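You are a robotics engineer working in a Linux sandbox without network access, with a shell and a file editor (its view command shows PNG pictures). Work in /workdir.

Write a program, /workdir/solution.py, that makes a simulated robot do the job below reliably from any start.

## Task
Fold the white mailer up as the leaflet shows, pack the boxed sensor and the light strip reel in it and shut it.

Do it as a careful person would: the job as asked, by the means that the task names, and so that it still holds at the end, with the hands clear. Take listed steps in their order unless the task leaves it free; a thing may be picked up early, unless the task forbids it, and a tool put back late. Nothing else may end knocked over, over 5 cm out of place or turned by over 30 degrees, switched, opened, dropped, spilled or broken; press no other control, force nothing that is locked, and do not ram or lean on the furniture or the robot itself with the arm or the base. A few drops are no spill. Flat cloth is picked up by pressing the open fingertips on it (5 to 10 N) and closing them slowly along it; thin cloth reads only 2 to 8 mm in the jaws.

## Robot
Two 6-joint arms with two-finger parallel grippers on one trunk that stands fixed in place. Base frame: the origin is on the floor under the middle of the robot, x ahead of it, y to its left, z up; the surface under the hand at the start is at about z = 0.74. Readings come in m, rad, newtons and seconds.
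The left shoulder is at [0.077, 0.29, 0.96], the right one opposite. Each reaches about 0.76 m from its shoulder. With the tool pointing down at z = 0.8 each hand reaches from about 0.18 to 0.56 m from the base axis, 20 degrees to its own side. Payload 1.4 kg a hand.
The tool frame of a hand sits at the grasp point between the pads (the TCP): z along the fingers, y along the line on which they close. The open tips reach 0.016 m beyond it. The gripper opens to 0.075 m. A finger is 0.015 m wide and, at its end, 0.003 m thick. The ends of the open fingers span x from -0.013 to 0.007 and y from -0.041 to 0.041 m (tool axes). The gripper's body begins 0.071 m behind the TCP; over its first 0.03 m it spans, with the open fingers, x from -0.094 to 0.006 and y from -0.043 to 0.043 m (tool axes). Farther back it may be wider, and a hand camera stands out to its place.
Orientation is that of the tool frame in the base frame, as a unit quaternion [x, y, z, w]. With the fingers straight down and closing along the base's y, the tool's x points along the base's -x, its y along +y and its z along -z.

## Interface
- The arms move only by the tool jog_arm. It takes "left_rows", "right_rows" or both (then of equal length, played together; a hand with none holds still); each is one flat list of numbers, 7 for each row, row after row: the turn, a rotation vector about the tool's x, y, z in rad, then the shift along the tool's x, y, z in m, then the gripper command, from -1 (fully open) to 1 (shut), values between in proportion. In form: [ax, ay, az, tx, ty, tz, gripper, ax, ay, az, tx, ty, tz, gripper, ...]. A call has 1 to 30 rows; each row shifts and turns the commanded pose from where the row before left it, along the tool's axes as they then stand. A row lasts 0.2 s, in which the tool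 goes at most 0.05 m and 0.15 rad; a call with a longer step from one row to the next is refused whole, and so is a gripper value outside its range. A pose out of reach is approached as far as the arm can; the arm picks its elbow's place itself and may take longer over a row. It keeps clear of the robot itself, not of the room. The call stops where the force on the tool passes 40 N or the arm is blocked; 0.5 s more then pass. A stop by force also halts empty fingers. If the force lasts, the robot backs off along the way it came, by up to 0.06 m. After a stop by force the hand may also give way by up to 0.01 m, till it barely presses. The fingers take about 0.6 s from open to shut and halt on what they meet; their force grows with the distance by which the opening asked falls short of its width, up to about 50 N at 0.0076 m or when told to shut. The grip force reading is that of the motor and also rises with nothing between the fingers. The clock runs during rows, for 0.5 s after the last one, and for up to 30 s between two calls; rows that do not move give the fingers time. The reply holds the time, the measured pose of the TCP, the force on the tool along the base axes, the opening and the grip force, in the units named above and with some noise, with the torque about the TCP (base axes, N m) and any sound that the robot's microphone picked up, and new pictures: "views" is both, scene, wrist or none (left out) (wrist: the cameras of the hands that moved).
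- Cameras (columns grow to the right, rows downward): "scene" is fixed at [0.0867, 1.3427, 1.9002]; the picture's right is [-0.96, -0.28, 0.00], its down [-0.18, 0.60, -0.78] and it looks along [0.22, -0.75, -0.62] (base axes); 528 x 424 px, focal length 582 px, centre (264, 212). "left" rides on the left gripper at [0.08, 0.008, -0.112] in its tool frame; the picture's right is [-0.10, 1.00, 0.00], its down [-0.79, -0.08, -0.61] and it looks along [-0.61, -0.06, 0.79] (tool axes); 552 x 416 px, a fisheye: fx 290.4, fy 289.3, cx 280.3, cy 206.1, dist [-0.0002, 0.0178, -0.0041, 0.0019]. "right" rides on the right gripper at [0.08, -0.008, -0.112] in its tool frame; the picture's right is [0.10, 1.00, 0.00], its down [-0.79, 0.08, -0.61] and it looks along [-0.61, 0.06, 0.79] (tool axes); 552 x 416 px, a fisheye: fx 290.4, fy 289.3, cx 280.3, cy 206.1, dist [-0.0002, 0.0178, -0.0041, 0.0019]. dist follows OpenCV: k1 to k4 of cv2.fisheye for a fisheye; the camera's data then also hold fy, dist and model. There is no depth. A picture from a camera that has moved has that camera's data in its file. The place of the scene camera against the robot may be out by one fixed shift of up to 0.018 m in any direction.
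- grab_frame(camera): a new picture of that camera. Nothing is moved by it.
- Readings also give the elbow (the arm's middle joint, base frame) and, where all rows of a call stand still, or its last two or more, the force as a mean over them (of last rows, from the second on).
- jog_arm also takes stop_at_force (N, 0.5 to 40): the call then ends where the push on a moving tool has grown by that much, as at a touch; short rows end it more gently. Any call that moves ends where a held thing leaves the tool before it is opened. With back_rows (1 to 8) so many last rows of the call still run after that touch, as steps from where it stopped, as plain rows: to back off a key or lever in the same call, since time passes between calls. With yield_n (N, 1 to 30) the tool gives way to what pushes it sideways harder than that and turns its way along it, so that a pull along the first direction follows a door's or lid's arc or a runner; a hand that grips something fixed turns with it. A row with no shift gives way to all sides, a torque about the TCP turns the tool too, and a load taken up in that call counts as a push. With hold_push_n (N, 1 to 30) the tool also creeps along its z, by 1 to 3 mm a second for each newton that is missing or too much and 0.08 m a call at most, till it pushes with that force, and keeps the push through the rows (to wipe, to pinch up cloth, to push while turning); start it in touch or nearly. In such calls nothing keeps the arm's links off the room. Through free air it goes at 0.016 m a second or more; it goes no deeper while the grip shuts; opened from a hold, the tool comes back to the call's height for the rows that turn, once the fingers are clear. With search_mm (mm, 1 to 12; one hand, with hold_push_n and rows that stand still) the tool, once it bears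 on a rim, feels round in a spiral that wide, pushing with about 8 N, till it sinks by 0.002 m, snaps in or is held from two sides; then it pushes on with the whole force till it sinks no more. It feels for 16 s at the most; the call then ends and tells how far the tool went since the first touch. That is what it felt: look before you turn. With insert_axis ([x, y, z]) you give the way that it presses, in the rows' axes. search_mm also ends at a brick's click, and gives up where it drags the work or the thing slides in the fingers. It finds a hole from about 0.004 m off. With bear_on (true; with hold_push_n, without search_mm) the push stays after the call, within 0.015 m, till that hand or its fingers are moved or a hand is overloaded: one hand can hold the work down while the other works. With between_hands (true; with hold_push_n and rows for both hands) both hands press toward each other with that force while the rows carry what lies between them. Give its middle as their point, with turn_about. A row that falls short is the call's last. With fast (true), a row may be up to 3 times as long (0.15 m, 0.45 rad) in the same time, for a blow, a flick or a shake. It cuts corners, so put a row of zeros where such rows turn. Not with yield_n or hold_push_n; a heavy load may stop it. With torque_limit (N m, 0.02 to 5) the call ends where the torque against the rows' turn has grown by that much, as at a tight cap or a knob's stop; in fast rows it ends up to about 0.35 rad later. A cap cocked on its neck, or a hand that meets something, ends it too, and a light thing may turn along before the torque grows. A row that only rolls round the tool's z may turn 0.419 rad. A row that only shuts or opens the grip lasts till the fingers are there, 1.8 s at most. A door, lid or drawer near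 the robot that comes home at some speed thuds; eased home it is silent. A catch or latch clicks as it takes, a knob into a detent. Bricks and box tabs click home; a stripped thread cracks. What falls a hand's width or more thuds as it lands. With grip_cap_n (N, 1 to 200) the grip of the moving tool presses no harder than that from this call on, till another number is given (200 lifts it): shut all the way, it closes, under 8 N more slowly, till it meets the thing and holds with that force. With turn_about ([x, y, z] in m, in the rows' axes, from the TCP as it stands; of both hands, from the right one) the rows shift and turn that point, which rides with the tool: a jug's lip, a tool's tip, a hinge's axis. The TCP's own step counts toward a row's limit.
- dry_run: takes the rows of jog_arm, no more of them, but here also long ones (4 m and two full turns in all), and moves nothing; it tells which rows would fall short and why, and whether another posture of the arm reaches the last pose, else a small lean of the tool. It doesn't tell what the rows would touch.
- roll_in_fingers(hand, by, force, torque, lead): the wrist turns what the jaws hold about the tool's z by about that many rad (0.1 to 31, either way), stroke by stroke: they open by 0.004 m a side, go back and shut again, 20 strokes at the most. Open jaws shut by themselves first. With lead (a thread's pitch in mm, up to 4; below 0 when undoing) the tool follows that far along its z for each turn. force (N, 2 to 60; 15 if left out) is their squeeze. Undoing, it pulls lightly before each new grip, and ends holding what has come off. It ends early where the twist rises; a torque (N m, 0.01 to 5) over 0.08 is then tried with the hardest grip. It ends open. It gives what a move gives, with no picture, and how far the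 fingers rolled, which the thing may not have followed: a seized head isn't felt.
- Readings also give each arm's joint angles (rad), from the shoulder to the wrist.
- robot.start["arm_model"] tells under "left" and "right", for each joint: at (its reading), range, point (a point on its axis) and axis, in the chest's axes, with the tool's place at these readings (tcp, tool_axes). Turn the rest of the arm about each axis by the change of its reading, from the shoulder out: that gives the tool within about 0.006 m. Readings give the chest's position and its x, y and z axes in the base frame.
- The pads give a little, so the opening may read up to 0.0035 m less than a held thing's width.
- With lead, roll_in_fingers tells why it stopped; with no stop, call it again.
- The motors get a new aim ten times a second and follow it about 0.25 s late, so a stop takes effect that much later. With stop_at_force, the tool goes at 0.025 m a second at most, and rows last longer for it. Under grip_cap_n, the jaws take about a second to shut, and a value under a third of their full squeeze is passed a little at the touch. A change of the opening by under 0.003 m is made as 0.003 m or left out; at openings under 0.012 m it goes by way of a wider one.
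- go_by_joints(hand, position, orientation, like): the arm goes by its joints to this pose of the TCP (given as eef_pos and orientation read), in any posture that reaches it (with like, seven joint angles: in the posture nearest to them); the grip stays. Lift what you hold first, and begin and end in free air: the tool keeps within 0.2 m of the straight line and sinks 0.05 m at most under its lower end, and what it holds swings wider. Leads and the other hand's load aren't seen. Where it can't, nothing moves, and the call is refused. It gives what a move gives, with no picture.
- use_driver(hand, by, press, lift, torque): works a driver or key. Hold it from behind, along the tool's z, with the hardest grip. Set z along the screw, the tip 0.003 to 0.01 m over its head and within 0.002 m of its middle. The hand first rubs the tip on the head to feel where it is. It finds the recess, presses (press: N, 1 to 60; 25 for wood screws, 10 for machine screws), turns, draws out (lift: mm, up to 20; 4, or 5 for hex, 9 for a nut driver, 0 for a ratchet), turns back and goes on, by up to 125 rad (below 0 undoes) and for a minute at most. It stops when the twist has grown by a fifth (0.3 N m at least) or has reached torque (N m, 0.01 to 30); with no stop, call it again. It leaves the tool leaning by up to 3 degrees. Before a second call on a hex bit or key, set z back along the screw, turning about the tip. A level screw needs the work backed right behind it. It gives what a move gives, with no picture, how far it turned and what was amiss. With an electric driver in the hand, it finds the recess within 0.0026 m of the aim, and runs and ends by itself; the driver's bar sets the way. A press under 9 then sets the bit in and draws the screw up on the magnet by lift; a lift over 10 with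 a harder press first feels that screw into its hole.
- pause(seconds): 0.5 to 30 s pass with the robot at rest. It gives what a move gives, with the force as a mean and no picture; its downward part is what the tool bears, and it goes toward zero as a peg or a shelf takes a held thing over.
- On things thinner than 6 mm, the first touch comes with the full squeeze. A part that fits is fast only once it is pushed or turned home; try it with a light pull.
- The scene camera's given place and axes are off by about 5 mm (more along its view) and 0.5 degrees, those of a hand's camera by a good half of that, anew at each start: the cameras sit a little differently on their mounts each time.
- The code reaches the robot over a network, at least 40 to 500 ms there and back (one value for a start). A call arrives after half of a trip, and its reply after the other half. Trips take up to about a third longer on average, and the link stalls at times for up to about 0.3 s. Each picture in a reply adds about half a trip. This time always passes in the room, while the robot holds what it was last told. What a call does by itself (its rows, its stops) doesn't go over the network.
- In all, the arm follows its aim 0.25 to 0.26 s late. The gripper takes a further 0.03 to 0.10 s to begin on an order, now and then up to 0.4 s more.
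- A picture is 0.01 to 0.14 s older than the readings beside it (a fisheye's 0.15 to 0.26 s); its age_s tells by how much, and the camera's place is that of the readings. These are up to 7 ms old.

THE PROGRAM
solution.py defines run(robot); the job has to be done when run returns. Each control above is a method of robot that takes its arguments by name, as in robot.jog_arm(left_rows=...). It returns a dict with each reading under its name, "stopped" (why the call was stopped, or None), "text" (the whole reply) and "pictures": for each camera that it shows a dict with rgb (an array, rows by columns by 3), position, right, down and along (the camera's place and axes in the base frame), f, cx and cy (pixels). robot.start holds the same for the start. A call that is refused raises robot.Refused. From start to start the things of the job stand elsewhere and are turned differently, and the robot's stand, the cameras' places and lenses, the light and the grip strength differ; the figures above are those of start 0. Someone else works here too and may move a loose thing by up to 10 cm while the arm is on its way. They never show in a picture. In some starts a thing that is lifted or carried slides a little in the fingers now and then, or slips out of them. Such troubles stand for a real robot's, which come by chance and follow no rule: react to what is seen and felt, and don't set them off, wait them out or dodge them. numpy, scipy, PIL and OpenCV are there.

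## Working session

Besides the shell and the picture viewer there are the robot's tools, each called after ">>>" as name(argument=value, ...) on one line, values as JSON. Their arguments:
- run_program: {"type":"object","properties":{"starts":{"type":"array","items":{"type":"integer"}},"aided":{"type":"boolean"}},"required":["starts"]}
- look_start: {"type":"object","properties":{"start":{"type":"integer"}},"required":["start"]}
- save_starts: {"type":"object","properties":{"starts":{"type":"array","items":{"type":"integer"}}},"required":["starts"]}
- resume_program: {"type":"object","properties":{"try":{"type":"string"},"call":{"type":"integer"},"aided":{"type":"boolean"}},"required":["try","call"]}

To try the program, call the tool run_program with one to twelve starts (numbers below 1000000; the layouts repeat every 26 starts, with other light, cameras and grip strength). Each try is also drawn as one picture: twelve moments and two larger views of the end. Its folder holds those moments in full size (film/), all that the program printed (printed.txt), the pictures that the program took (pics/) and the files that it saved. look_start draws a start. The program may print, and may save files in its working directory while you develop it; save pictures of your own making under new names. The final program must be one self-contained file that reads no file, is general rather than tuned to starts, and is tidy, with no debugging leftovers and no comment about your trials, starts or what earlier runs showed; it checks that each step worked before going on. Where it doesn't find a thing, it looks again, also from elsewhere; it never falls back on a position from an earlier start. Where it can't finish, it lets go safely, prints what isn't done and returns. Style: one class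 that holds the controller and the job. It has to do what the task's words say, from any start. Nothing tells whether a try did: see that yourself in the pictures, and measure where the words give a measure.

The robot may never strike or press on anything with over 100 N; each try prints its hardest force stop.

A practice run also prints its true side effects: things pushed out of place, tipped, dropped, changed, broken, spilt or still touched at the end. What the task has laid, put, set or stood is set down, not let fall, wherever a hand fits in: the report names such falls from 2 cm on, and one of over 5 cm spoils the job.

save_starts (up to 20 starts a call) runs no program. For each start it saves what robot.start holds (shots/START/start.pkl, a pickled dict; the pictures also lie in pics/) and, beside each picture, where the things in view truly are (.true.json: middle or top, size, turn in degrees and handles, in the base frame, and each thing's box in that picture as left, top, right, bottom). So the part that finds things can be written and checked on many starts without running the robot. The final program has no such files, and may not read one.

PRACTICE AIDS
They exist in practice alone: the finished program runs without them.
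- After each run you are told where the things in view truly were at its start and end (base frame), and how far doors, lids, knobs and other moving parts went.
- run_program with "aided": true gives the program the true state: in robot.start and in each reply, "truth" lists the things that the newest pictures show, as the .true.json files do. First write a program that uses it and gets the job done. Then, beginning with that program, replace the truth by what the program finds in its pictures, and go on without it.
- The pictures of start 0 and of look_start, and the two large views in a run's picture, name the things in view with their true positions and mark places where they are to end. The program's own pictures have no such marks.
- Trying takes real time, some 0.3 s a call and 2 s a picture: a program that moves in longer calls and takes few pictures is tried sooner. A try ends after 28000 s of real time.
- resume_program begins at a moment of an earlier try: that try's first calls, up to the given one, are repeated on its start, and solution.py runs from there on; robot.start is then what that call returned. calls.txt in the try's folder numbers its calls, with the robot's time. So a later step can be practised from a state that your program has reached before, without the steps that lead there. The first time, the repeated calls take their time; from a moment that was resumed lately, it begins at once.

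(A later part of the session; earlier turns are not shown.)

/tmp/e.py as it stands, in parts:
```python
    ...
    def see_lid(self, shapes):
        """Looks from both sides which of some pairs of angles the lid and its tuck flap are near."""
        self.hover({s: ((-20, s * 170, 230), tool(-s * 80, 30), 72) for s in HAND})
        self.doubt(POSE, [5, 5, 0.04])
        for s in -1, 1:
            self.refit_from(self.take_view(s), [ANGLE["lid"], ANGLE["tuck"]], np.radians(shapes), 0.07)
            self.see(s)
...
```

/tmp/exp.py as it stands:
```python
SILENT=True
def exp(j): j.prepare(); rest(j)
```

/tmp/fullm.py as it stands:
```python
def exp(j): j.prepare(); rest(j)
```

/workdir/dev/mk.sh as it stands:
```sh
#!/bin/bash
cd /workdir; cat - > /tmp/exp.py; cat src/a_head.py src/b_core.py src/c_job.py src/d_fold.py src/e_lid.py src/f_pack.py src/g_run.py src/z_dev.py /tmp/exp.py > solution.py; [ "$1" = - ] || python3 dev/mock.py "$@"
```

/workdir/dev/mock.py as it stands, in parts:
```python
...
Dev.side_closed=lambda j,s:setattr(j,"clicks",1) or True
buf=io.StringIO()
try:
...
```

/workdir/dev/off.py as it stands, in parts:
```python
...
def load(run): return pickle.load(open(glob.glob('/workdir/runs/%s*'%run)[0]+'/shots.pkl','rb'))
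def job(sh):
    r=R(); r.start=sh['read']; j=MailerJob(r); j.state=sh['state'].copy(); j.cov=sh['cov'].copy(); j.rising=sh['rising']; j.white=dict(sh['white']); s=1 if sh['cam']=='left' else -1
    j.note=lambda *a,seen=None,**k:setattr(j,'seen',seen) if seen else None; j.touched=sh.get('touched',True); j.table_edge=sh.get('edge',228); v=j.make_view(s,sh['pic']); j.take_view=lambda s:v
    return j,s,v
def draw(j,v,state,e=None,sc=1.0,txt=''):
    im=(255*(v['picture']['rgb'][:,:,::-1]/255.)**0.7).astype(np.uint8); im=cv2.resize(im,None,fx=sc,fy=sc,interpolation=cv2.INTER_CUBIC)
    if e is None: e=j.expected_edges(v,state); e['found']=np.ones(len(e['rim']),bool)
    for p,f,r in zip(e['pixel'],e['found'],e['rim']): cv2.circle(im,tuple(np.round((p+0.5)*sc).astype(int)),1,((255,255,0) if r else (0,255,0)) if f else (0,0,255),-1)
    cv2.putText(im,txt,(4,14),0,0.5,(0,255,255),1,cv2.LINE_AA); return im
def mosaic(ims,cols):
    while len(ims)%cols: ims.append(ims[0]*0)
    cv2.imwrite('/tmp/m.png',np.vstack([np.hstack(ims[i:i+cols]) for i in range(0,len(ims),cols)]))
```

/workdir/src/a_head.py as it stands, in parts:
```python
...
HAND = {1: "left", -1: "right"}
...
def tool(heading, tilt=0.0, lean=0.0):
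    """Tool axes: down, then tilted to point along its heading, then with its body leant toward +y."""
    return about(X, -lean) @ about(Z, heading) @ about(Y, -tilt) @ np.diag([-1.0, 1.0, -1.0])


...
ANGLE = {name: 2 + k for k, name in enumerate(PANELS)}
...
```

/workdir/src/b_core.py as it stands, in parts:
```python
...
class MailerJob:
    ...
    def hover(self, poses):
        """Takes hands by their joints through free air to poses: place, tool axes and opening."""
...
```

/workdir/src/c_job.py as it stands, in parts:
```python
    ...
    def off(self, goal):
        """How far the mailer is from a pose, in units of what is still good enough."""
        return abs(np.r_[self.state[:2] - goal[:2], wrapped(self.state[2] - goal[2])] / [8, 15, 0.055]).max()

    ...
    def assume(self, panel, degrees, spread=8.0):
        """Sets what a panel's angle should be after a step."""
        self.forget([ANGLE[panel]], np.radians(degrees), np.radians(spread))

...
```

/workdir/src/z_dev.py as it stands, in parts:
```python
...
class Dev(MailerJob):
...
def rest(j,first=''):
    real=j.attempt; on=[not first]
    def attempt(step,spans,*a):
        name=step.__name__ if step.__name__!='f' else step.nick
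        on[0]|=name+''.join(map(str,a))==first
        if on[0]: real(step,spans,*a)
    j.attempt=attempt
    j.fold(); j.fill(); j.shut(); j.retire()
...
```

```bash
cd /workdir; cat src/c_job.py
```

```text
    # ---------------------------------------------------------------- keeping track of the mailer

    def seek_angle(self, view, panel, span):
        """Tries a panel at all angles of a span and takes the one that shows best. Tells whether the view bears on it."""
        angles, state, scores = np.arange(span[0], span[1] + 1, 2.5), self.state.copy(), []
        for state[ANGLE[panel]] in np.radians(angles):
            scores.append(self.match(view, state))
        expected = 3 * np.exp(-((angles - self.angle(panel)) / 15) ** 2)
        self.assume(panel, angles[np.argmax(scores + expected)], 4.5)
        return np.ptp(scores) > 4

    def refit(self, view):
        """Fits the state to a view, from where it is and from the likely shifts. Gives the edges found, or 0 if too few."""
        state, cov, best = self.state.copy(), self.cov.copy(), None
        for shift in [np.zeros(3)] + self.likely_shifts(view):
            self.state, self.cov = state.copy(), cov.copy()
            if shift.any():
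                if np.linalg.norm((best[1][POSE] - state[POSE] - shift) * [1, 1, 150]) < 7:
                    break
                self.state[POSE] += shift
                self.doubt(POSE, [6, 6, 0.05])
            fitted, spread, edges = self.fit(view, self.state, (8, 5, 4, 3) if shift.any() else (14, 9, 6, 4, 3))
            score = edges["found"].sum() - 0.3 * (~edges["found"]).sum() - 8 * shift.any()
            if best is None or score > best[0]:
                best = score, fitted, spread, edges
        found, outline = best[3]["found"], ~best[3]["rim"]
        self.note("edges", seen=best[3])
        good = found.sum() >= 35 and found[outline].sum() > 0.55 * outline.sum()
        self.state, self.cov = best[1:3] if good else (state, cov)
        return found.sum() * good

    def refit_from(self, view, indices, guesses, spread):
        """Fits the state to a view from several guesses of some of its entries, and keeps the best fit."""
        before = best = 0, self.state, self.cov
        for guess in guesses:
            self.state, self.cov = before[1].copy(), before[2].copy()
            self.forget(indices, guess, spread)
            best = max(best, (self.refit(view), self.state, self.cov), key=lambda fitted: fitted[0])
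        _, self.state, self.cov = best
        return best[0]

    def look(self, s, spans={}, widely=False):
        """Updates the estimate from a hand's picture, seeking the angles of some panels over spans of degrees.

        Tells whether the mailer and those panels were seen.
        """
        view = self.take_view(s)
        self.arrive(s, view["q"])
        if self.touched:
            self.doubt(POSE, [4, 4, 0.04])
            bent = [k for k in self.loose if abs(self.state[k]) > 0.05]
            self.doubt(bent, 0.03)
        good = self.refit(view)
        for panel, span in spans.items():
            good = good or self.refit_from(view, [ANGLE[panel]], np.radians(np.arange(*span, 20)), 0.15)
        if widely and not good:
            good = self.refit_from(view, POSE, self.search_mailer(view, 60), [15, 15, 0.1])
        if spans and good:
            shown = [self.seek_angle(view, panel, span) for panel, span in spans.items()]
            good = self.refit(view) and all(shown)
        self.touched &= not good
        return bool(good)

    def see(self, s, spans={}):
        """Looks with a hand from where it is and, if that fails, from other places."""
        pose = self.where(s), self.axes(s), self.jaws[s]
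        if self.look(s, spans):
            return
        for x, y, z, heading, tilt in (330, 190, 230, 0, 15), (400, 230, 230, -60, 15), (300, 300, 300, -25, 15):
            self.hover({s: (*self.in_base((x, s * y, z), tool(s * heading, tilt)), 75)})
            if self.look(s, spans, widely=True):
                self.hover({s: pose})
                return
        self.hover({s: pose})
        if not (spans and self.look(s)):
            raise Unfinished("the mailer is not to be seen as it should be")

    def overview(self, spans={}):
        """Looks at the mailer from above with both hands."""
        self.hover({s: (*self.in_base((330, s * 170, 240), tool(0, 18)), 75) for s in HAND})
        if not [s for s in HAND if self.look(s, spans)]:
            flat = abs(self.state[3:2 + len(PANELS)]).max() < 0.4
            if not (flat and self.find_blank(self.take_view(1))):
                self.see(1, spans)
            self.look(-1, spans)

    def find_blank(self, view):
        """Seeks the flat blank anywhere in a view."""
        before, best = (self.state.copy(), self.cov.copy()), None
        self.arrive(view["s"], view["q"])
        for pose in self.search_mailer(view, 180):
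            self.forget(POSE, pose, [50, 50, 0.2])
            state, cov, edges = self.fit(view, self.state, (20, 14, 9, 6, 4, 3))
            found = edges["found"][~edges["rim"]]
            if found.sum() > 120 and found.mean() > 0.75 and (best is None or found.mean() > best[0]):
                best = found.mean(), state, cov
        self.state, self.cov = best[1:] if best else before
        return best is not None

    def survey(self, rise):
        """Looks over the table from several postures, which calibrates the arms. Tells whether the blank was found."""
        views = {s: [] for s in HAND}
        for x, y, z, heading, tilt in (310, 170, 300, 0, 12), (380, 130, 250, -50, 5), (330, 330, 300, 25, 10), (330, 170, 300, -10, 25):
            self.hover({s: (*self.in_base((x, s * y, z + rise), tool(s * heading, tilt)), 75) for s in HAND})
            for s in HAND:
                views[s].append(self.take_view(s))
        for s in HAND:
            self.calibrate_camera(views[s])
        views, found = [view for pair in zip(*views.values()) for view in pair], False
        for view in views:
            if not found:
                found = self.find_blank(view)
                continue
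            self.arrive(view["s"], view["q"])
            state, cov, edges = self.fit(view, self.state, (30, 20, 14, 9, 6, 4, 3))
            if edges["found"].sum() > 60 and edges["found"][~edges["rim"]].mean() > 0.75:
                self.state, self.cov = state, cov
        self.measure_table(views)
        for name in ITEMS:
            spotted = [each for each in (self.spot(name, view) for view in views) if each]
            if spotted:
                self.items[name] = max(spotted, key=lambda each: each[1])[0]
        return found

    def measure_table(self, views):
        """Finds the x at which the table top begins, and the x at which something stands on it behind the blank."""
        green, seen = (sum(self.table_map(view, view["green"] > level) for view in views) for level in (0.55, -np.inf))
        rows = np.flatnonzero((green[:, 75:275] > 0.5).sum(1) > 25)
        if len(rows):
            self.table_edge = 4.0 * rows[0] + 4
        origin, heading = self.frame()
        blank = np.zeros(green.shape, np.uint8)
        for outline in OUTLINE:
            corners = outline @ heading[:2, :2].T + origin[:2] + [0, 700]
            cv2.fillPoly(blank, [np.int32(corners[:, ::-1] / 4)], 1)
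        taken = (green < 0.2 * seen) & (cv2.dilate(blank, np.ones((7, 7), np.uint8)) == 0)
        rows = np.flatnonzero(cv2.morphologyEx(np.uint8(taken), cv2.MORPH_OPEN, np.ones((3, 3), np.uint8))[165:, 155:196].any(1))
        if len(rows):
            self.table_end = 660 + 4.0 * rows[0]

    # ---------------------------------------------------------------- handling card

    def in_base(self, place, axes):
        """A place and tool axes of the base frame (height over the table) in the mailer frame."""
        origin, heading = self.frame()
        return (np.add(place, [0, 0, TABLE]) - origin) @ heading, heading.T @ axes

    def axes(self, s):
        """The tool axes at which a hand aims, in the mailer frame."""
        return self.frame()[1].T @ self.aim[s][1]

    def aside(self, s):
        """The pose of a hand that keeps out of the way."""
        return *self.in_base((300, s * 330, 220), tool(0, 10)), self.jaws[s]

    def margin(self, s, place, axes):
        """How far (rad) the arm is from a limit with the fingertips at a place of the mailer frame."""
        origin, heading = self.frame()
        return inverse(s, origin + heading @ (place - axes @ TIP), heading @ axes)[1]

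    def felt(self, s):
        """The force on a hand, in the mailer frame."""
        return np.array(self.reading[HAND[s] + "_force"]) @ self.frame()[1]

    def torque(self, s):
        """The torque (N mm) on a hand about its TCP, in the mailer frame."""
        return np.array(self.reading[HAND[s] + "_wrist_torque"]) * 1000 @ self.frame()[1]

    def press(self, s, x, y, axes, force):
        """Holds flat card down with both open fingertips, rocking the hand until they bear evenly."""
        self.point[s] = lowest_edge(axes)
        self.settle(s, [(x, y, 40), (x, y, 10)], axes, 75, tolerance=1.5)
        self.move(s, (x, y, 2), stride=4, rest=0)
        self.move(s, (x, y, 2), force=-15 * Z, rest=1)
        rocker = unit(np.cross(axes[:, 1], Z))
        for _ in range(4):
            excess = self.torque(s) @ rocker / (15 * 75)
            if abs(excess) < 0.2:
                break
            axes = about(rocker, 3 * np.clip(excess, -0.6, 0.6)) @ axes
            self.move(s, (x, y, 2), axes, rest=0)
        self.move(s, (x, y, 2), force=-force * Z, rest=0)

    def pin(self, s, x, y, axes, force, z=2):
        """Holds level card down with the shut fingertips."""
        self.point[s] = lowest_edge(axes)
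        self.settle(s, [(x, y, z + 43), (x, y, z + 8)], axes, 0, tolerance=1.5)
        self.move(s, (x, y, z), stride=4, rest=0)
        self.move(s, [(x, y, z)] * 3, force=np.outer([0.2, 0.6, 1], -force * Z), rest=0)

    def land(self, s, place):
        """Sets the working point down on a level surface, and learns from the touch how high the hand truly is."""
        self.move(s, [place] * 2, force=[0 * Z, -7 * Z], stride=4)
        self.arrive(s, self.read_joints(s))
        tcp, axes, points, joints = self.true_arm(s)
        row = np.zeros((1, STATE_SIZE))
        row[0, ARM[s] + JOINTS] = np.cross(joints, tcp + axes @ self.point[s] - points)[:, 2] @ self.error_basis(s, self.last_posture[s])
        miss = place[2] - self.where(s)[2] - 0.1 * self.felt(s)[2]
        self.note("land", miss, self.felt(s))
        if self.felt(s)[2] > 3 and abs(miss) < 8:
            self.learn(row, [miss], 0.6)

    def let_go(self, s, rise=80):
        """Takes the load off a hand that presses, and lifts it."""
        self.move(s, self.where(s) + np.outer([0, 6, rise], Z), force=(0, 0, 0), rest=0)

    def back_out(self, s, distance, gap=None):
        """Draws a hand back along its fingers."""
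        self.move(s, self.where(s) - distance * self.axes(s)[:, 2], force=(0, 0, 0), jaws=gap, rest=0)

    def bench(self, lead):
        """The pose in which the mailer is worked on: square to the robot, its middle at least lead from the table's edge."""
        best = np.clip(self.table_end - 297, 388, 402) if self.angle("back") < 30 else 410
        return np.array([max(best, self.table_edge + lead), 0, 0])

    def off(self, goal):
        """How far the mailer is from a pose, in units of what is still good enough."""
        return abs(np.r_[self.state[:2] - goal[:2], wrapped(self.state[2] - goal[2])] / [8, 15, 0.055]).max()

    def align(self, goal, grips, slack=1):
        """Slides the blank to a pose, unless it is off by less than the slack."""
        for attempt in range(8):
            if self.off(goal) < (1 + attempt / 6 if attempt else slack):
                return
            self.drag(goal, grips)
            self.overview()
        raise Unfinished("the blank could not be slid into place")

    def drag(self, goal, choice):
        """Slides the blank toward a pose under a fingertip of each hand, as far as they reach with a choice of grips."""
        origin, heading = self.frame()
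        swing, shift = wrapped(goal[2] - self.state[2]), np.r_[goal[:2] - origin[:2], 0] @ heading
        axes = {s: heading.T @ (tool(0, 23, s * 25) if self.angle("back") > 30 else tool(-s * 10, 8, s * 6)) for s in HAND}

        def route(grip, share, count=4):
            return np.array([shift * part + turn(swing * part * Z) @ grip + 3 * Z for part in np.linspace(0, share, count)])

        def room(s, path):
            reach = min(self.margin(s, place + lift * Z, axes[s]) for place in path for lift in (-25, 90))
            return min(reach - 0.1, ((origin + path @ heading.T)[:, 0].min() - max(self.table_edge + 15, 310)) / 200)

        options = []
        for share in 1, 0.6, 0.35, 0.15:
            routes = [route(grip, share) for grip in choice]
            rooms = {s: [room(s, path) for path in routes] for s in HAND}
            for i, j in np.ndindex(len(choice), len(choice)):
                merit = min(rooms[1][i], rooms[-1][j], (((routes[i] - routes[j]) @ heading[1]).min() - 160) / 600)
                options.append((merit + share * (merit > 0), share, {1: choice[i], -1: choice[j]}))
        _, share, grips = max(options, key=lambda option: option[0])
        self.note("drag", _, share, *grips.values())
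        paths = {s: route(grips[s], share, int(share * (np.linalg.norm(shift) + 160 * abs(swing)) / 18) + 2) for s in HAND}
        self.hover({s: (paths[s][0] - 85 * axes[s][:, 2], axes[s], 0) for s in HAND})
        self.point = {s: lowest_edge(axes[s]) for s in HAND}
        self.play({s: self.plan(s, paths[s][0] + 9 * Z) for s in HAND})
        self.play({s: self.plan(s, [paths[s][0]] * 3, force=np.outer([0, -3, -9], Z), stride=4) for s in HAND}, rest=0)
        first, extra = {s: self.where(s) for s in HAND}, {s: 4.5 * unit(paths[s][1] - paths[s][0]) for s in HAND}
        beyond = {s: 5 * unit(paths[s][-1] - paths[s][-2]) for s in HAND}
        for k in [*range(1, len(paths[1])), *[-1] * 6]:
            ahead = {s: paths[s][k] + first[s] - paths[s][0] + beyond[s] * (k < 0) for s in HAND}
            if k < 0 and max((ahead[s] - self.where(s)) @ unit(beyond[s]) for s in HAND) < 2:
                break
            self.play({s: self.plan(s, ahead[s], force=extra[s] - 9 * Z, stride=9) for s in HAND}, rest=0)
            extra = {s: self.make_up(s, ahead[s], extra[s]) for s in HAND}
        last = {s: self.where(s) for s in HAND}
        self.play({s: self.plan(s, last[s] - np.outer([0, 8, 80], axes[s][:, 2]), force=(0, 0, 0)) for s in HAND}, rest=0)
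        last = {s: last[s] - 1.4 * beyond[s] for s in HAND}
        before, after = (complex(*(each[1] - each[-1])[:2]) for each in (first, last))
        turned = np.angle(after / before)
        moved = (last[1] + last[-1] - turn(turned * Z) @ (first[1] + first[-1])) / 2
        self.forget(POSE, [*(origin + heading @ moved)[:2], wrapped(self.state[2] + turned)], [10, 10, 0.08])
        self.note("expected", self.state[:2], np.degrees(self.state[2]))

    def pinch_up(self, s, edge, level, gap, lift):
        """Starts a fold: one fingertip presses inside the crease, the other pinches the free edge and lifts it."""
        hinge = s * X
        edge = np.add(edge, s * 4 * Y)
        self.point[s] = lowest_edge(level) + s * gap / 2 * Y
        self.settle(s, edge + 35 * Z, about(hinge, -3) @ level, gap, tolerance=2)
        self.look(s)
        self.settle(s, edge + 8 * Z, tolerance=1.2)
        self.move(s, [edge] * 2, force=[0 * Z, -6 * Z], stride=4, rest=0)
        roll = -3.0
        for _ in range(8):
            self.move(s, edge, about(hinge, roll) @ level, -25 * Z, stride=4, rest=0)
            share = 0.5 - self.torque(s) @ hinge / (25 * gap)
            self.note("share", roll, share, self.where(s), self.felt(s), trace=s)
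            if 0.62 < share < 0.9:
                break
            roll += np.clip(3.5 * (0.76 - share), -1.2, 1.8)
        self.set_jaws(s, gap - 24, 8.5, 5)
        self.point[s] = lowest_edge(level) - s * self.gap(s) / 2 * Y
        place = self.where(s) * [1, 1, 0] + 2 * Z
        self.note("gap", self.gap(s), place, roll, share)
        self.move(s, [place] * 3, [about(hinge, part) @ level for part in (roll + 2, 28, lift)], np.outer([-30, -30, -23], Z), swing=0.07)
        self.note("gap", self.gap(s), self.where(s), self.felt(s), peek=s)
        self.set_jaws(s, 75, rest=2)
        self.move(s, [place + 4 * Z, place + 45 * Z], [about(hinge, lift) @ level, about(hinge, 10) @ level], (0, 0, 0))

    def shovel(self, s, x, edge, crease, tilt, gap):
        """Slides the lower finger under a flap whose fold is started, and brings the upper one near its face."""
        axes = tool(0, tilt, s * 45)
        self.point[s] = lowest_edge(axes) + s * (gap / 2 + 3) * Y
        self.settle(s, [(x, s * (edge + 16), 35), (x, s * (edge + 13), 6)], axes, gap, tolerance=2)
        self.land(s, (x, s * (edge + 13), 0))
        self.move(s, (x, s * (edge + 13), 2), force=(0, 0, 0), rest=0)
        self.note("hover", self.where(s), self.felt(s))
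        self.follow(s, [(x, s * y, 2.5) for y in np.linspace(edge, crease + 25, 3)], axes, (0, -s * 1.5, 0.5), stride=6)
        self.point[s] = TIP + s * 4.5 * Y
        self.move(s, (x, s * (crease + 12), 9.5), force=(0, -s * 2, 0), jaws=9, stride=2)

    def assume(self, panel, degrees, spread=8.0):
        """Sets what a panel's angle should be after a step."""
        self.forget([ANGLE[panel]], np.radians(degrees), np.radians(spread))

    @staticmethod
    def until(done, trouble, tries=4):
        """Yields a try for as long as something is not done, and gives up when the tries are spent."""
        for attempt in range(tries):
            if done():
                return
            yield attempt
        if not done():
            raise Unfinished(trouble)

    def until_bent(self, panel, degrees, tries=4):
        """Yields a try for as long as a panel is not seen to stand at some angle or more."""
        name = panel if panel in MIDDLE_PANELS else f"{HAND[panel[1]]} {panel[0]}"
        return self.until(lambda: self.angle(panel) >= degrees, f"the {name} panel does not keep its fold", tries)

    def start_fold(self, panel):
        """Lifts the edge of a flap that lies flat far enough for a finger to get under it."""
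        s, (edge, tilt, gap, lift) = panel[1], STARTED[panel]
        level = tool(0, max(tilt, 15 * (self.angle("back") > 30)))
        for _ in self.until_bent(panel, 10, tries=5):
            self.hover({s: (np.add(edge, [0, -s * 32, 85]), level, gap)})
            self.pinch_up(s, edge, level, gap, lift)
            self.assume(panel, 17)
            self.see(s, {panel: (0, 45)})
```

```bash
cd /workdir; python3 - <<'E'
s=open('dev/mock.py').read()
s=s.replace('''buf=io.StringIO()''','''def see_lid(j,shapes):
    j.hover({s: ((-20, s * 170, 230), tool(-s * 80, 30), 72) for s in HAND})
    if shapes[0]==(91,88): j.assume('lid',91); j.assume('tuck',88)
    else: j.assume('lid',0); j.assume('tuck',60)
Dev.see_lid=see_lid
buf=io.StringIO()''')
open('dev/mock.py','w').write(s)
E
dev/mk.sh 15 < /tmp/fullm.py | tail -40; grep CK runs/108_start63/log.txt | tail -8; ls runs | tail -15
```

```text
seat_tabs:1437 l Lw=4
click_side:1457 l TUCK=4
click_side:1458 l TUCK=4 LID=4 Lw=4
click_side:1459 l Lw=6 LID=4
click_side:1461 l LID=4 TUCK=4
== pack('sensor') t=590 [408.  -0.] 
== make_room('sensor') t=590 [408.  -0.] 
take:1741 l TUCK=0
carry:1781 l LID=0
carry:1785 l LID=0
carry:1789 l LID=0
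== pack('reel') t=618 [408.  -0.] 
== make_room('reel') t=618 [408.  -0.] 
carry:1781 r LID=0
carry:1785 r LID=0
carry:1789 r LID=0
== fold_flaps(1) t=646 [408.  -0.] 
hold_by_wall:1322 r F=6
fold_tuck:1512 l TUCK=0 Lw=1 LID=1
fold_tuck:1514 l Lw=2 LID=2 TUCK=2
fold_wing:1539 l Lw=0 LID=3
fold_wing:1543 l Lw=1 LID=1
fold_wing:1548 l Lw=1
== fold_flaps(-1) t=713 [408.  -0.] 
hold_by_wall:1322 l F=6
hold_by_wall:1329 l Lt=2 Li=4 Lo=4 cmdtrunk=8
fold_wing:1539 r Rw=1 LID=1
fold_wing:1543 r Rw=1 LID=1
fold_wing:1548 r Rw=1
== close_lid t=765 [408.  -0.] 
pin:906 r Rw=0
pin:907 r LID=6 Rw=4
pin:908 r Rw=4 LID=6
lower_lid:1608 l TUCK=0 LID=5
press_lid:1616 l TUCK=5 Lw=5
press_lid:1618 l Lw=5 TUCK=6
press_lid:1620 l Lw=5 TUCK=2
close_lid:1640 r Rw=4 LID=6
close_lid:1641 l TUCK=1
mock t=817
  #103 Rlook TUCK=51(90)! Lt=84(90)! Li=95(90)! Rt=80(90)! Ri=99(90)! | 426 3 6.3 d [-4  3] 0.7
  #104 Llook TUCK=51(89)! Lt=84(90)! Li=95(90)! Rt=80(90)! Ri=99(90)! | 428 -1 5.9 d [-6  7] 1.1
== CK lower_lid(1) 655 988.1
  #105 peek LID=76 TUCK=65 | 428 -1 5.9 d [38  0] 0.1
  #107 peek LID=72 TUCK=69 | 428 -1 5.9 d [42  1] -0.9
  #108 peek TUCK=74 | 428 -1 5.9 d [44 -1] -1.9
  #110 peek LID=60 TUCK=70 | 428 -1 5.9 d [45  0] -1.9
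  #111 Llook LID=54(92)! TUCK=65(90)! Lt=84(90)! Li=95(90)! Rt=80(90)! | 477 9 4.5 d [-4 -5] -0.5
107_start33
107_start38
107_start45
108_start52
108_start54
108_start56
108_start57
108_start61
108_start63
108_start65
108_start66
108_start68
108_start70
108_start73
108_start76
```

```bash
cd /workdir; cat > /tmp/lid.py <<'E'
SILENT=True
def exp(j):
    rest(j,'close_lid')
E
dev/mk.sh - < /tmp/lid.py; for s in 54 57 63 66 70; do grep -n "CK \(lower_lid\|fold_flaps\|pack\)" runs/108_start$s/log.txt | tr '\n' ';'; echo; done
```

```text
143:== CK pack('sensor') 573 911.2;162:== CK pack('reel') 615 983.5;172:== CK fold_flaps(1) 639 1025.4;187:== CK fold_flaps(-1) 697 1124.5;200:== CK lower_lid(1) 746 1209.2;216:== CK lower_lid(1) 777 1248.9;233:== CK lower_lid(1) 806 1290.1;252:== CK lower_lid(1) 842 1341.8;269:== CK lower_lid(1) 871 1384.8;285:== CK lower_lid(1) 896 1416.5;
126:== CK pack('sensor') 522 783.3;136:== CK pack('reel') 544 818.1;146:== CK fold_flaps(1) 566 852.8;162:== CK fold_flaps(-1) 623 951.1;175:== CK lower_lid(1) 670 1028.4;192:== CK lower_lid(1) 708 1082.2;209:== CK lower_lid(1) 738 1123.5;226:== CK lower_lid(1) 767 1165.0;
122:== CK pack('sensor') 481 713.9;132:== CK pack('reel') 503 748.6;142:== CK fold_flaps(1) 525 783.5;157:== CK fold_flaps(-1) 579 874.6;170:== CK lower_lid(1) 625 951.3;186:== CK lower_lid(1) 655 988.1;
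143:== CK pack('sensor') 547 916.5;153:== CK pack('reel') 569 954.5;164:== CK fold_flaps(1) 592 996.4;179:== CK fold_flaps(-1) 649 1099.8;192:== CK lower_lid(1) 691 1183.4;
137:== CK pack('sensor') 538 834.2;147:== CK pack('reel') 563 874.1;157:== CK fold_flaps(1) 588 916.2;172:== CK fold_flaps(-1) 648 1017.9;185:== CK lower_lid(1) 699 1104.1;201:== CK lower_lid(1) 731 1145.7;217:== CK lower_lid(1) 754 1174.3;
```

>>> resume_program(try="108_start63", call=625, aided=true)

```text
start 63: the program ran to its end; ended at 1466 s after 343 calls; force stops 0; side effects: none; picture: runs/109_start63/film.png
truly, at the start (base frame, m): white mailer middle [0.413, 0.002, 0.741], turned -74.0 degrees; boxed sensor middle [0.352, 0.436, 0.749], turned -175.0 degrees; white mailer inside top [0.417, 0.003, 0.743], turned -74.0 degrees; light strip reel middle [0.461, -0.386, 0.748], turned -156.0 degrees; white mailer left inner wall middle [0.361, 0.189, 0.741], turned to 0.0 degrees (shut 90.0, open 0.0); white mailer right inner wall middle [0.465, -0.185, 0.741], turned to 0.0 degrees (shut 90.0, open 0.0); white mailer left wall top middle [0.37, 0.156, 0.741], turned to 0.0 degrees (shut 90.0, open 0.0); white mailer right front ear middle [0.361, -0.132, 0.741], turned to -0.0 degrees (shut 90.0, open 0.0); white mailer right wall top middle [0.456, -0.152, 0.741], turned to 0.0 degrees (shut 90.0, open 0.0)
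truly, at the end (base frame, m): white mailer left wall top middle [0.421, 0.087, 0.805], turned to 84.2 degrees (shut 90.0, open 0.0); white mailer right wall top middle [0.411, -0.093, 0.804], turned to 92.8 degrees (shut 90.0, open 0.0); white mailer left outer wall middle [0.421, 0.09, 0.773], turned to 89.6 degrees (shut 90.0, open 0.0); white mailer left lid wing middle [0.421, 0.075, 0.779], turned to 97.2 degrees (shut 90.0, open 0.0); white mailer right outer wall middle [0.411, -0.097, 0.773], turned to 89.6 degrees (shut 90.0, open 0.0); white mailer right lid wing middle [0.413, -0.083, 0.779], turned to 96.5 degrees (shut 90.0, open 0.0); white mailer left inner wall middle [0.42, 0.083, 0.774], turned to 95.1 degrees (shut 90.0, open 0.0); white mailer right inner wall middle [0.411, -0.09, 0.773], turned to 86.5 degrees (shut 90.0, open 0.0); white mailer lid middle [0.416, -0.003, 0.802], turned to 91.5 degrees (shut 90.0, open 0.0); white mailer front wall middle [0.359, 0.0, 0.773], turned to 89.5 degrees (shut 90.0, open 0.0); white mailer back wall middle [0.472, -0.006, 0.773], turned to 90.9 degrees (shut 90.0, open 0.0)
truly, parts that move: white mailer left inner wall turns from 90 (shut) to 0 (open) degrees: 0 at the start, 0 to 109.6 on the way, 95.1 at the end; white mailer right inner wall turns from 90 (shut) to 0 (open) degrees: 0 at the start, 0 to 111.2 on the way, 86.5 at the end; white mailer left wall top turns from 90 (shut) to 0 (open) degrees: 0 at the start, 0 to 98.2 on the way, 84.2 at the end; white mailer right front ear turns from 90 (shut) to 0 (open) degrees: -0 at the start, -78.3 to 155.8 on the way, 89.5 at the end; white mailer right wall top turns from 90 (shut) to 0 (open) degrees: 0 at the start, -0.1 to 98 on the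 way, 92.8 at the end; white mailer left front ear turns from 90 (shut) to 0 (open) degrees: -0 at the start, -78.3 to 156.6 on the way, 89.5 at the end; white mailer left outer wall turns from 90 (shut) to 0 (open) degrees: -0 at the start, -0.1 to 90.4 on the way, 89.6 at the end; white mailer front wall turns from 90 (shut) to 0 (open) degrees: 0 at the start, 0 to 161.2 on the way, 89.5 at the end
UNFINISHED the lid panel does not keep its fold | looks failed 0
```

```bash
cd /workdir; cat runs/109_start63/log.txt | cut -c1-170 | head -90
```

```text
== close_lid
  #1 Rlook F=90 TUCK=59 Lfe=90 Lo=90 Lt=84(90)! Li=95(90)! Lw=97 Rfe=90 Ro=90 Rt=80(90)! Ri=99(90)! Rw=97 | 413 -1 0.0 d [-5 -1] -0.0
  #3 Llook Lt=84(90)! Li=95(90)! Rt=80(90)! Ri=99(90)! | 412 -2 0.2 d [-4  0] -0.2
  #4 Rlook B=90 Lt=84(90)! Rbe=90 Rt=80(90)! Ri=99(90)! | 412 -1 0.2 d [-4 -1] -0.2
   pinned [-12.2 -92.2  63.6] [ 0.1 -1.7 24.3]
  #5 Llook Lt=84(90)! Rt=80(90)! Ri=99(90)! | 413 -2 0.3 d [-5  0] -0.3
   lowered 46.6
  #6 peek LID=71 TUCK=116 | 413 -2 0.3 d [1 0] -3.3
   pushed [-10.5   2.   -6.7]
  #7 peek LID=68 TUCK=104 | 413 -2 0.3 d [1 0] -3.3
   pushed [-3.2 -2.3  1.3]
  #8 peek LID=78 TUCK=99 | 413 -2 0.3 d [1 0] -3.3
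   pushed [-5.  -2.9  0.4]
  #9 peek LID=85 TUCK=94 | 413 -2 0.3 d [1 0] -3.3
   pushed [-4.  -3.2 -1.1]
  #10 peek LID=89 TUCK=91 | 413 -2 0.3 d [1 0] -3.3
   pressed [-0.4 -7.5  7.3]
  #11 peek LID=91 TUCK=88 | 413 -2 0.3 d [1 0] -3.3
  #13 Rlook Lbe=90 Lt=84(90)! Li=95(90)! Rt=81(90)! Ri=99(90)! | 416 -1 -3.0 d [-2 -1] -0.0
  #15 Llook LID=91(85)! Lt=84(90)! Li=95(90)! Rt=81(90)! Ri=99(90)! | 418 -2 -2.5 d [-4  0] -0.5
  #16 Rlook LID=91(85)! Lt=84(90)! Li=95(90)! Rt=81(90)! Ri=99(90)! | 418 -0 -2.5 d [-4 -2] -0.5
   pinned [-12.3 -91.   63.9] [-0.9 -0.3 23.3]
  #17 Llook LID=91(86)! Lt=84(90)! Li=95(90)! Rt=90 Ri=90 | 418 -1 -2.5 d [-4 -1] -0.5
   pushed [ 23.9 -16.2  25.5]
  #18 peek  | 418 -1 -2.5 d [-4 -1] -0.5
   pushed [10.7 -9.3 14.9]
  #19 peek  | 418 -1 -2.5 d [-4 -1] -0.5
   pushed [ 12.8 -10.7   7.8]
  #20 peek  | 418 -1 -2.5 d [-4 -1] -0.5
   pushed [ 13.2 -11.4   3.2]
  #21 peek  | 418 -1 -2.5 d [-4 -1] -0.5
   pressed [ 15.7 -13.8   7. ]
  #22 peek  | 418 -1 -2.5 d [-4 -1] -0.5
  #24 Rlook LID=92(84)! Lt=84(90)! Li=95(90)! Rt=93 Ri=86 | 416 -2 -2.9 d [-2  0] -0.1
  #26 Llook LID=92(84)! Lt=84(90)! Li=95(90)! | 417 -2 -2.7 d [-3  0] -0.3
  #27 Rlook LID=92(84)! Lt=84(90)! | 417 -1 -2.6 d [-3 -1] -0.4
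   pinned [-12.2 -91.9  62.9] [-0.2  0.1 23.3]
  #28 Llook LID=91(85)! Lt=84(90)! Li=95(90)! | 418 -2 -2.7 d [-3  0] -0.3
   pushed [ 24.  -15.4  25.4]
  #29 peek  | 418 -2 -2.7 d [-3  0] -0.3
   pushed [10.7 -9.2 14.3]
  #30 peek  | 418 -2 -2.7 d [-3  0] -0.3
   pushed [ 12.  -10.6   7.4]
  #31 peek  | 418 -2 -2.7 d [-3  0] -0.3
   pushed [ 12.7 -11.2   2.9]
  #32 peek  | 418 -2 -2.7 d [-3  0] -0.3
   pressed [ 15.8 -14.6   7.6]
  #33 peek  | 418 -2 -2.7 d [-3  0] -0.3
  #35 Rlook LID=92(84)! Lt=84(90)! Li=95(90)! | 417 -1 -3.0 d [-2  0] 0.0
  #37 Llook LID=92(84)! Lt=84(90)! Li=95(90)! | 417 -1 -2.8 d [-2  0] -0.2
  #38 Rlook LID=92(84)! Lt=84(90)! | 417 -0 -2.7 d [-2 -1] -0.3
   pinned [-12.5 -92.7  62.7] [-0.9 -0.7 22.3]
  #39 Llook LID=91(85)! Lt=84(90)! Li=95(90)! | 418 -1 -2.6 d [-3  0] -0.4
   pushed [ 23.7 -16.5  25.4]
  #40 peek  | 418 -1 -2.6 d [-3  0] -0.4
   pushed [10.7 -8.9 14.4]
  #41 peek  | 418 -1 -2.6 d [-3  0] -0.4
   pushed [ 12.  -10.2   7.3]
  #42 peek  | 418 -1 -2.6 d [-3  0] -0.4
   pushed [ 12.7 -10.8   3. ]
  #43 peek  | 418 -1 -2.6 d [-3  0] -0.4
   pressed [ 16.  -14.    7.3]
  #44 peek  | 418 -1 -2.6 d [-3  0] -0.4
  #46 Rlook LID=92(84)! Lt=84(90)! Li=95(90)! | 417 -1 -3.1 d [-2  0] 0.1
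  #48 Llook LID=92(84)! Lt=84(90)! Li=95(90)! | 417 -1 -2.8 d [-2  0] -0.2
Looking again because the lid panel does not keep its fold.
  #49 Llook Lt=84(90)! Li=95(90)! | 417 -3 -3.0 d [-2  2] -0.0
  #50 Rlook Lt=84(90)! Li=95(90)! | 418 -2 -2.8 d [-2  1] -0.2
== CK close_lid 749 1132.7
  #52 Rlook LID=92(84)! Lt=84(90)! Li=95(90)! | 416 -3 -3.1 d [-1  1] 0.1
  #54 Llook LID=92(84)! Lt=84(90)! Li=95(90)! | 417 -2 -3.0 d [-2  1] 0.0
  #55 Rlook LID=92(84)! Lt=84(90)! | 417 -2 -3.0 d [-2  0] -0.0
   pinned [-13.3 -91.9  63. ] [-0.4 -0.8 22.1]
  #56 Llook LID=91(85)! Lt=84(90)! Li=95(90)! | 418 -1 -2.9 d [-3  0] -0.1
   pushed [ 23.9 -16.7  24.9]
  #57 peek  | 418 -1 -2.9 d [-3  0] -0.1
   pushed [11.1 -8.4 14.2]
  #58 peek  | 418 -1 -2.9 d [-3  0] -0.1
   pushed [12.  -9.8  6.5]
  #59 peek  | 418 -1 -2.9 d [-3  0] -0.1
   pushed [ 12.6 -10.4   2. ]
  #60 peek  | 418 -1 -2.9 d [-3  0] -0.1
   pressed [ 16.3 -13.4   6.9]
  #61 peek  | 418 -1 -2.9 d [-3  0] -0.1
  #63 Rlook LID=92(84)! Lt=84(90)! Li=95(90)! | 418 -1 -3.3 d [-3  0] 0.3
  #65 Llook LID=92(84)! Lt=84(90)! Li=95(90)! | 417 -2 -3.0 d [-2  1] -0.0
  #66 Rlook LID=92(84)! Lt=84(90)! | 418 -1 -2.9 d [-3  0] -0.1
   pinned [-11.8 -91.7  63.6] [-2.1  0.1 23. ]
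  #67 Llook LID=92(84)! Lt=84(90)! Li=95(90)! | 418 -1 -2.8 d [-3  0] -0.2
   pushed [ 23.6 -15.9  24.3]
```

View /workdir/runs/109_start63/film.png

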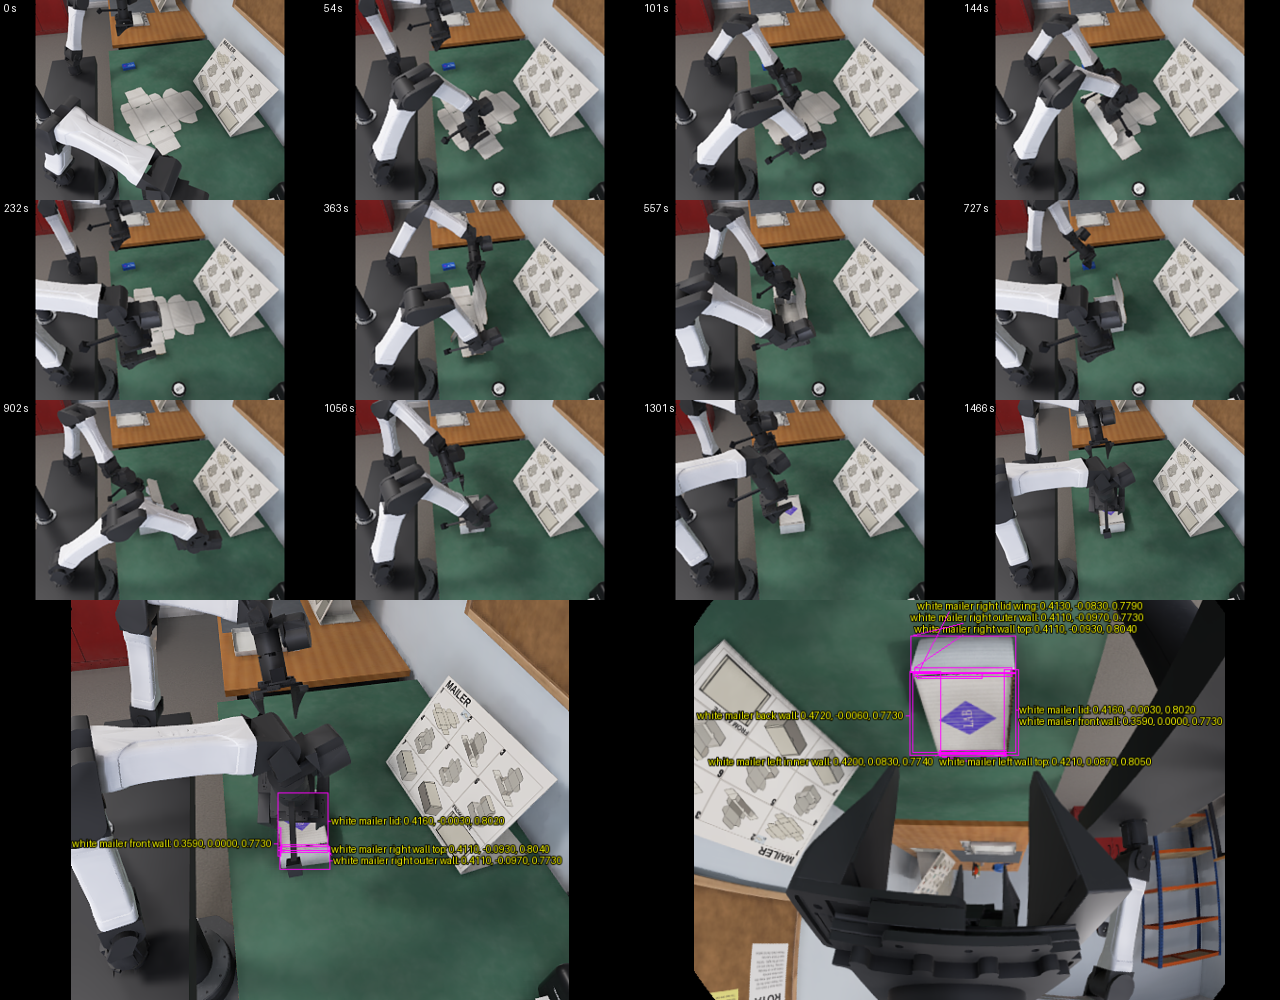

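```bash
cd /workdir; cat dev/off.py; sed -n 1,140p src/a_head.py
```

```text
import sys,pickle,glob,json,time,warnings,numpy as np
warnings.simplefilter('ignore')
exec(''.join(open('/workdir/src/%s.py'%n).read() for n in('a_head','b_core','c_job','d_fold','e_lid','f_pack','g_run')))
exec(open('/workdir/src/z_dev.py').read().split('class Spy')[0])
class R: pass
def load(run): return pickle.load(open(glob.glob('/workdir/runs/%s*'%run)[0]+'/shots.pkl','rb'))
def job(sh):
    r=R(); r.start=sh['read']; j=MailerJob(r); j.state=sh['state'].copy(); j.cov=sh['cov'].copy(); j.rising=sh['rising']; j.white=dict(sh['white']); s=1 if sh['cam']=='left' else -1
    j.note=lambda *a,seen=None,**k:setattr(j,'seen',seen) if seen else None; j.touched=sh.get('touched',True); j.table_edge=sh.get('edge',228); v=j.make_view(s,sh['pic']); j.take_view=lambda s:v
    return j,s,v
def draw(j,v,state,e=None,sc=1.0,txt=''):
    im=(255*(v['picture']['rgb'][:,:,::-1]/255.)**0.7).astype(np.uint8); im=cv2.resize(im,None,fx=sc,fy=sc,interpolation=cv2.INTER_CUBIC)
    if e is None: e=j.expected_edges(v,state); e['found']=np.ones(len(e['rim']),bool)
    for p,f,r in zip(e['pixel'],e['found'],e['rim']): cv2.circle(im,tuple(np.round((p+0.5)*sc).astype(int)),1,((255,255,0) if r else (0,255,0)) if f else (0,0,255),-1)
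    cv2.putText(im,txt,(4,14),0,0.5,(0,255,255),1,cv2.LINE_AA); return im
def mosaic(ims,cols):
    while len(ims)%cols: ims.append(ims[0]*0)
    cv2.imwrite('/tmp/m.png',np.vstack([np.hstack(ims[i:i+cols]) for i in range(0,len(ims),cols)]))
"""Folds the white mailer, packs the boxed sensor and the light strip reel, and shuts it.

Lengths are in mm, forces in N. A hand is named by its side: +1 left, -1 right.
The mailer frame sits on the table under the middle of the mailer's floor, with x toward the lid.
"""
import re
from contextlib import suppress

import cv2
import numpy as np
from scipy.spatial.distance import cdist
from scipy.spatial.transform import Rotation

HAND = {1: "left", -1: "right"}
TABLE = 740.0
TRUNK_FRONT, TRUNK_TOP = 155.0, 860.0
X, Y, Z = np.eye(3)

# Arm: joint ranges, joint stiffness (N mm / rad), link lengths, and the lag of a joint moving down / up.
LIMITS = np.array([[-2.583, 3.019], [-1.536, 2.059], [0.035, 3.054], [-1.536, 1.536], [0.035, 3.107], [-2.059, 2.059]])
STIFFNESS = np.array([80e3, 80e3, 80e3, 10e3, 10e3, 10e3])
UPPER_ARM, FOREARM, FOREARM_BEND = 264.0, np.hypot(245, 60), np.arctan2(60, 245)
LAG = np.array([[-6, -16, -22, -15, -13, -12], [6, 22, 10, 15, 13, 12]]) / 1000
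BACKLASH = np.array([2, 1, 0.6, 3, 3, 4.5]) / 1000
TIP = np.array([1.0, 0.0, 16.0])

# Blank: panel -> (parent, point on its crease, direction from the crease to its free edge, outline).
# An outline starts and ends on the crease. Panels come in pairs where the name has a side.
CARD = 3.0
MIDDLE_PANELS = {
    "floor": (None, (0, 0), (1, 0), [(-56.5, 0), (-56.5, 93.2), (56.5, 93.2), (56.5, 0)]),
    "front": ("floor", (-56.5, 0), (-1, 0), [(-56.5, 0), (-56.5, 90), (-119, 90), (-119, 10.5), (-113.5, 9), (-108.5, 0)]),
    "back": ("floor", (56.5, 0), (1, 0), [(56.5, 0), (56.5, 90), (119.8, 90), (119.8, 0)]),
    "lid": ("back", (119.8, 0), (1, 0), [(119.8, 0), (119.8, 82), (229.5, 82), (229.5, 0)]),
    "tuck": ("lid", (229.5, 0), (1, 0), [(229.5, 0), (229.5, 77.5), (268, 77.5), (277, 75), (284, 68.5), (286.5, 59.5), (286.5, 0)]),
}
SIDE_PANELS = {
    "front ear": ("front", (0, 90), [(-59.5, 90), (-59.5, 138), (-62, 141.5), (-101, 141.5), (-114.5, 118), (-117.5, 90)]),
    "back ear": ("back", (0, 90), [(59.5, 90), (59.5, 138), (62, 141.5), (101, 141.5), (114.5, 118), (117.5, 90)]),
    "outer": ("floor", (0, 93.2), [(-57.5, 93.2), (-57.5, 156.2), (57.5, 156.2), (57.5, 93.2)]),
    "top": ("outer", (0, 156.2), [(-53.5, 156.2), (-53.5, 163.1), (53.5, 163.1), (53.5, 156.2)]),
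    "inner": ("top", (0, 163.1), [(-53.2, 163.1), (-50.5, 223.5), (-41, 223.5), (-40, 225.5), (-20, 225.5), (-19, 223.5),
                                  (19, 223.5), (20, 225.5), (40, 225.5), (41, 223.5), (50.5, 223.5), (53.2, 163.1)]),
    "wing": ("lid", (0, 82), [(121.5, 82), (127, 100), (137, 114), (150, 126), (168, 136), (205, 136), (221, 82)]),
}

# Places well inside the blank's outline by which it can be slid: while it is flat, once its front wall stands, and after that.
FLAT_GRIPS = [(x, s * y, 0) for s in HAND for x, y in
              [(0, 190), (0, 130), (0, 45), (-88, 110), (-88, 50), (88, 110), (88, 45), (180, 100), (180, 40), (255, 45)]]
REAR_GRIPS = [grip for grip in FLAT_GRIPS if grip[0] >= 0]
SIDE_GRIPS = [(0, s * 137, 0) for s in HAND]

# How the blank is shifted and turned (rad) for its front wall, so that the right wrist can roll far enough.
SKEW = np.array([0, -20, 0.38])

# Flaps whose fold is started by a pinch: place on the free edge, the tool's tilt, its opening, and how far it lifts.
STARTED = {("front ear", -1): ((-82, -141.5, 0), 6, 66, 42), ("wing", 1): ((176, 136, 0), 40, 66, 44),
           ("inner", -1): ((0, -223.5, 0), 0, 75, 45), ("inner", 1): ((0, 223.5, 0), 0, 75, 45)}

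# What is packed: height, width across the jaws, reach from its middle, and the y of its place in the mailer.
ITEMS = {"sensor": dict(height=19, width=50, radius=47, slot=34), "reel": dict(height=17, width=56, radius=28, slot=-34)}
CARRY_TILT = 34
ROLL_X, ROLL_TILT = -8, 25


def turn(vector):
    """Rotation matrix of a rotation vector."""
    return Rotation.from_rotvec(vector).as_matrix()


def rotvec(matrix):
    return Rotation.from_matrix(matrix).as_rotvec()


def about(axis, degrees):
    return turn(np.asarray(axis, float) * np.radians(degrees))


def wrapped(radians):
    return (radians + np.pi) % (2 * np.pi) - np.pi


def unit(v):
    return v / np.maximum(np.linalg.norm(v, axis=-1, keepdims=True), 1e-9)


def tool(heading, tilt=0.0, lean=0.0):
    """Tool axes: down, then tilted to point along its heading, then with its body leant toward +y."""
    return about(X, -lean) @ about(Z, heading) @ about(Y, -tilt) @ np.diag([-1.0, 1.0, -1.0])


def lowest_edge(axes):
    """The point of the fingertips that meets a level surface first, in the tool frame."""
    return TIP - 6 * X * np.sign(axes[2, 0]) * (abs(axes[2, 0]) > 0.05)


def forward(s, q):
    """TCP, tool axes, and a point on and the direction of each joint axis."""
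    points = np.array([[60, 0, 960], [80, 0, 960], [80, 0, 1224], [325, 0, 1284], [325, 0, 1210], [325, 0, 1170]]) + 300.0 * s * Y
    axes = np.array([-s * Z, Y, Y, Y, s * X, s * Z])
    turns = turn(axes * (q - np.pi / 2 * np.array([0, 0, 1, 1, 1, 0]))[:, None])
    rot, shift = np.eye(3), np.zeros(3)
    for i, step in enumerate(turns):
        point = points[i].copy()
        points[i], axes[i] = rot @ point + shift, rot @ axes[i]
        shift, rot = rot @ (point - step @ point) + shift, rot @ step
    return rot @ [281, 300 * s, 1043.7] + shift, rot @ np.diag([-1.0, 1.0, -1.0]), points, axes


def inverse(s, tcp, axes):
    """Joint angles for a tool pose, and their least distance from a limit (below 0: out of reach)."""
    wrist = tcp - 166.3 * axes[:, 2] - 44 * axes[:, 0] - [60, 300 * s, 960]
    azimuth = np.arctan2(wrist[1], wrist[0])
    local = turn(-azimuth * Z) @ axes
    side = np.arcsin(np.clip(local[1, 2], -1, 1))
    pitch = np.arctan2(-local[0, 2], -local[2, 2])
    out, up = np.hypot(wrist[0], wrist[1]) - 20 + 74.1 * np.sin(pitch), wrist[2] + 74.1 * np.cos(pitch)
    cosine = (out ** 2 + up ** 2 - UPPER_ARM ** 2 - FOREARM ** 2) / (2 * UPPER_ARM * FOREARM)
    elbow = np.arccos(np.clip(cosine, -1, 1))
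    shoulder = np.arctan2(out, up) - np.arctan2(FOREARM * np.sin(elbow), UPPER_ARM + FOREARM * np.cos(elbow))
    rest = (turn(pitch * Y) @ turn(side * X)).T @ local
    q = np.array([-s * azimuth, shoulder, elbow + FOREARM_BEND, pitch + np.pi - shoulder - elbow - FOREARM_BEND,
                  np.pi / 2 + s * side, s * np.arctan2(-rest[1, 0], -rest[0, 0])])
    return q, min((q - LIMITS[:, 0]).min(), (LIMITS[:, 1] - q).min(), elbow - 0.2 if cosine < 1 else 0.8 - cosine)


def hand_parts(gap):
    """Corners of the convex parts of a hand in the tool frame: two fingers, body, camera and wrist."""
    def block(xs, ys, zs):
        return np.array([(x, y, z) for x in xs for y in ys for z in zs], float)

    parts = []
    for side in (1, -1):
        near = [(16, -5, 3), (0, -13, 4.5), (-16, -30, 9.5)]
        far = [(-16, -30, 9.5), (-55, -94, 29)]
        for sections in (near, far):
            parts.append(np.vstack([block((x, 7), (side * gap / 2, side * (gap / 2 + t)), (z,)) for z, x, t in sections]))
    return parts + [block((-94, 7), (-55, 55), (-55, -105)), block((0, 105), (-22, 22), (-105, -145)),
                    block((-80, -8), (-38, 38), (-105, -205))]
```

```bash
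cd /workdir; cat > /tmp/o.py <<'E'
exec(open('/workdir/dev/off.py').read())
S=load('109_start63'); ims=[]
for k in (13,15):
    sh=S[k]; j,s,v=job(sh)
    ims.append(draw(j,v,sh['after'],sc=1.6,txt='%d after %.0f'%(k,np.degrees(sh['after'][ANGLE['lid']])))[0:480,150:750])
    ims.append(cv2.resize(v['picture']['rgb'][:,:,::-1],None,fx=1.6,fy=1.6,interpolation=cv2.INTER_CUBIC)[0:480,150:750])
mosaic(ims,2)
E
python3 /tmp/o.py
```

```text
(no output)
```

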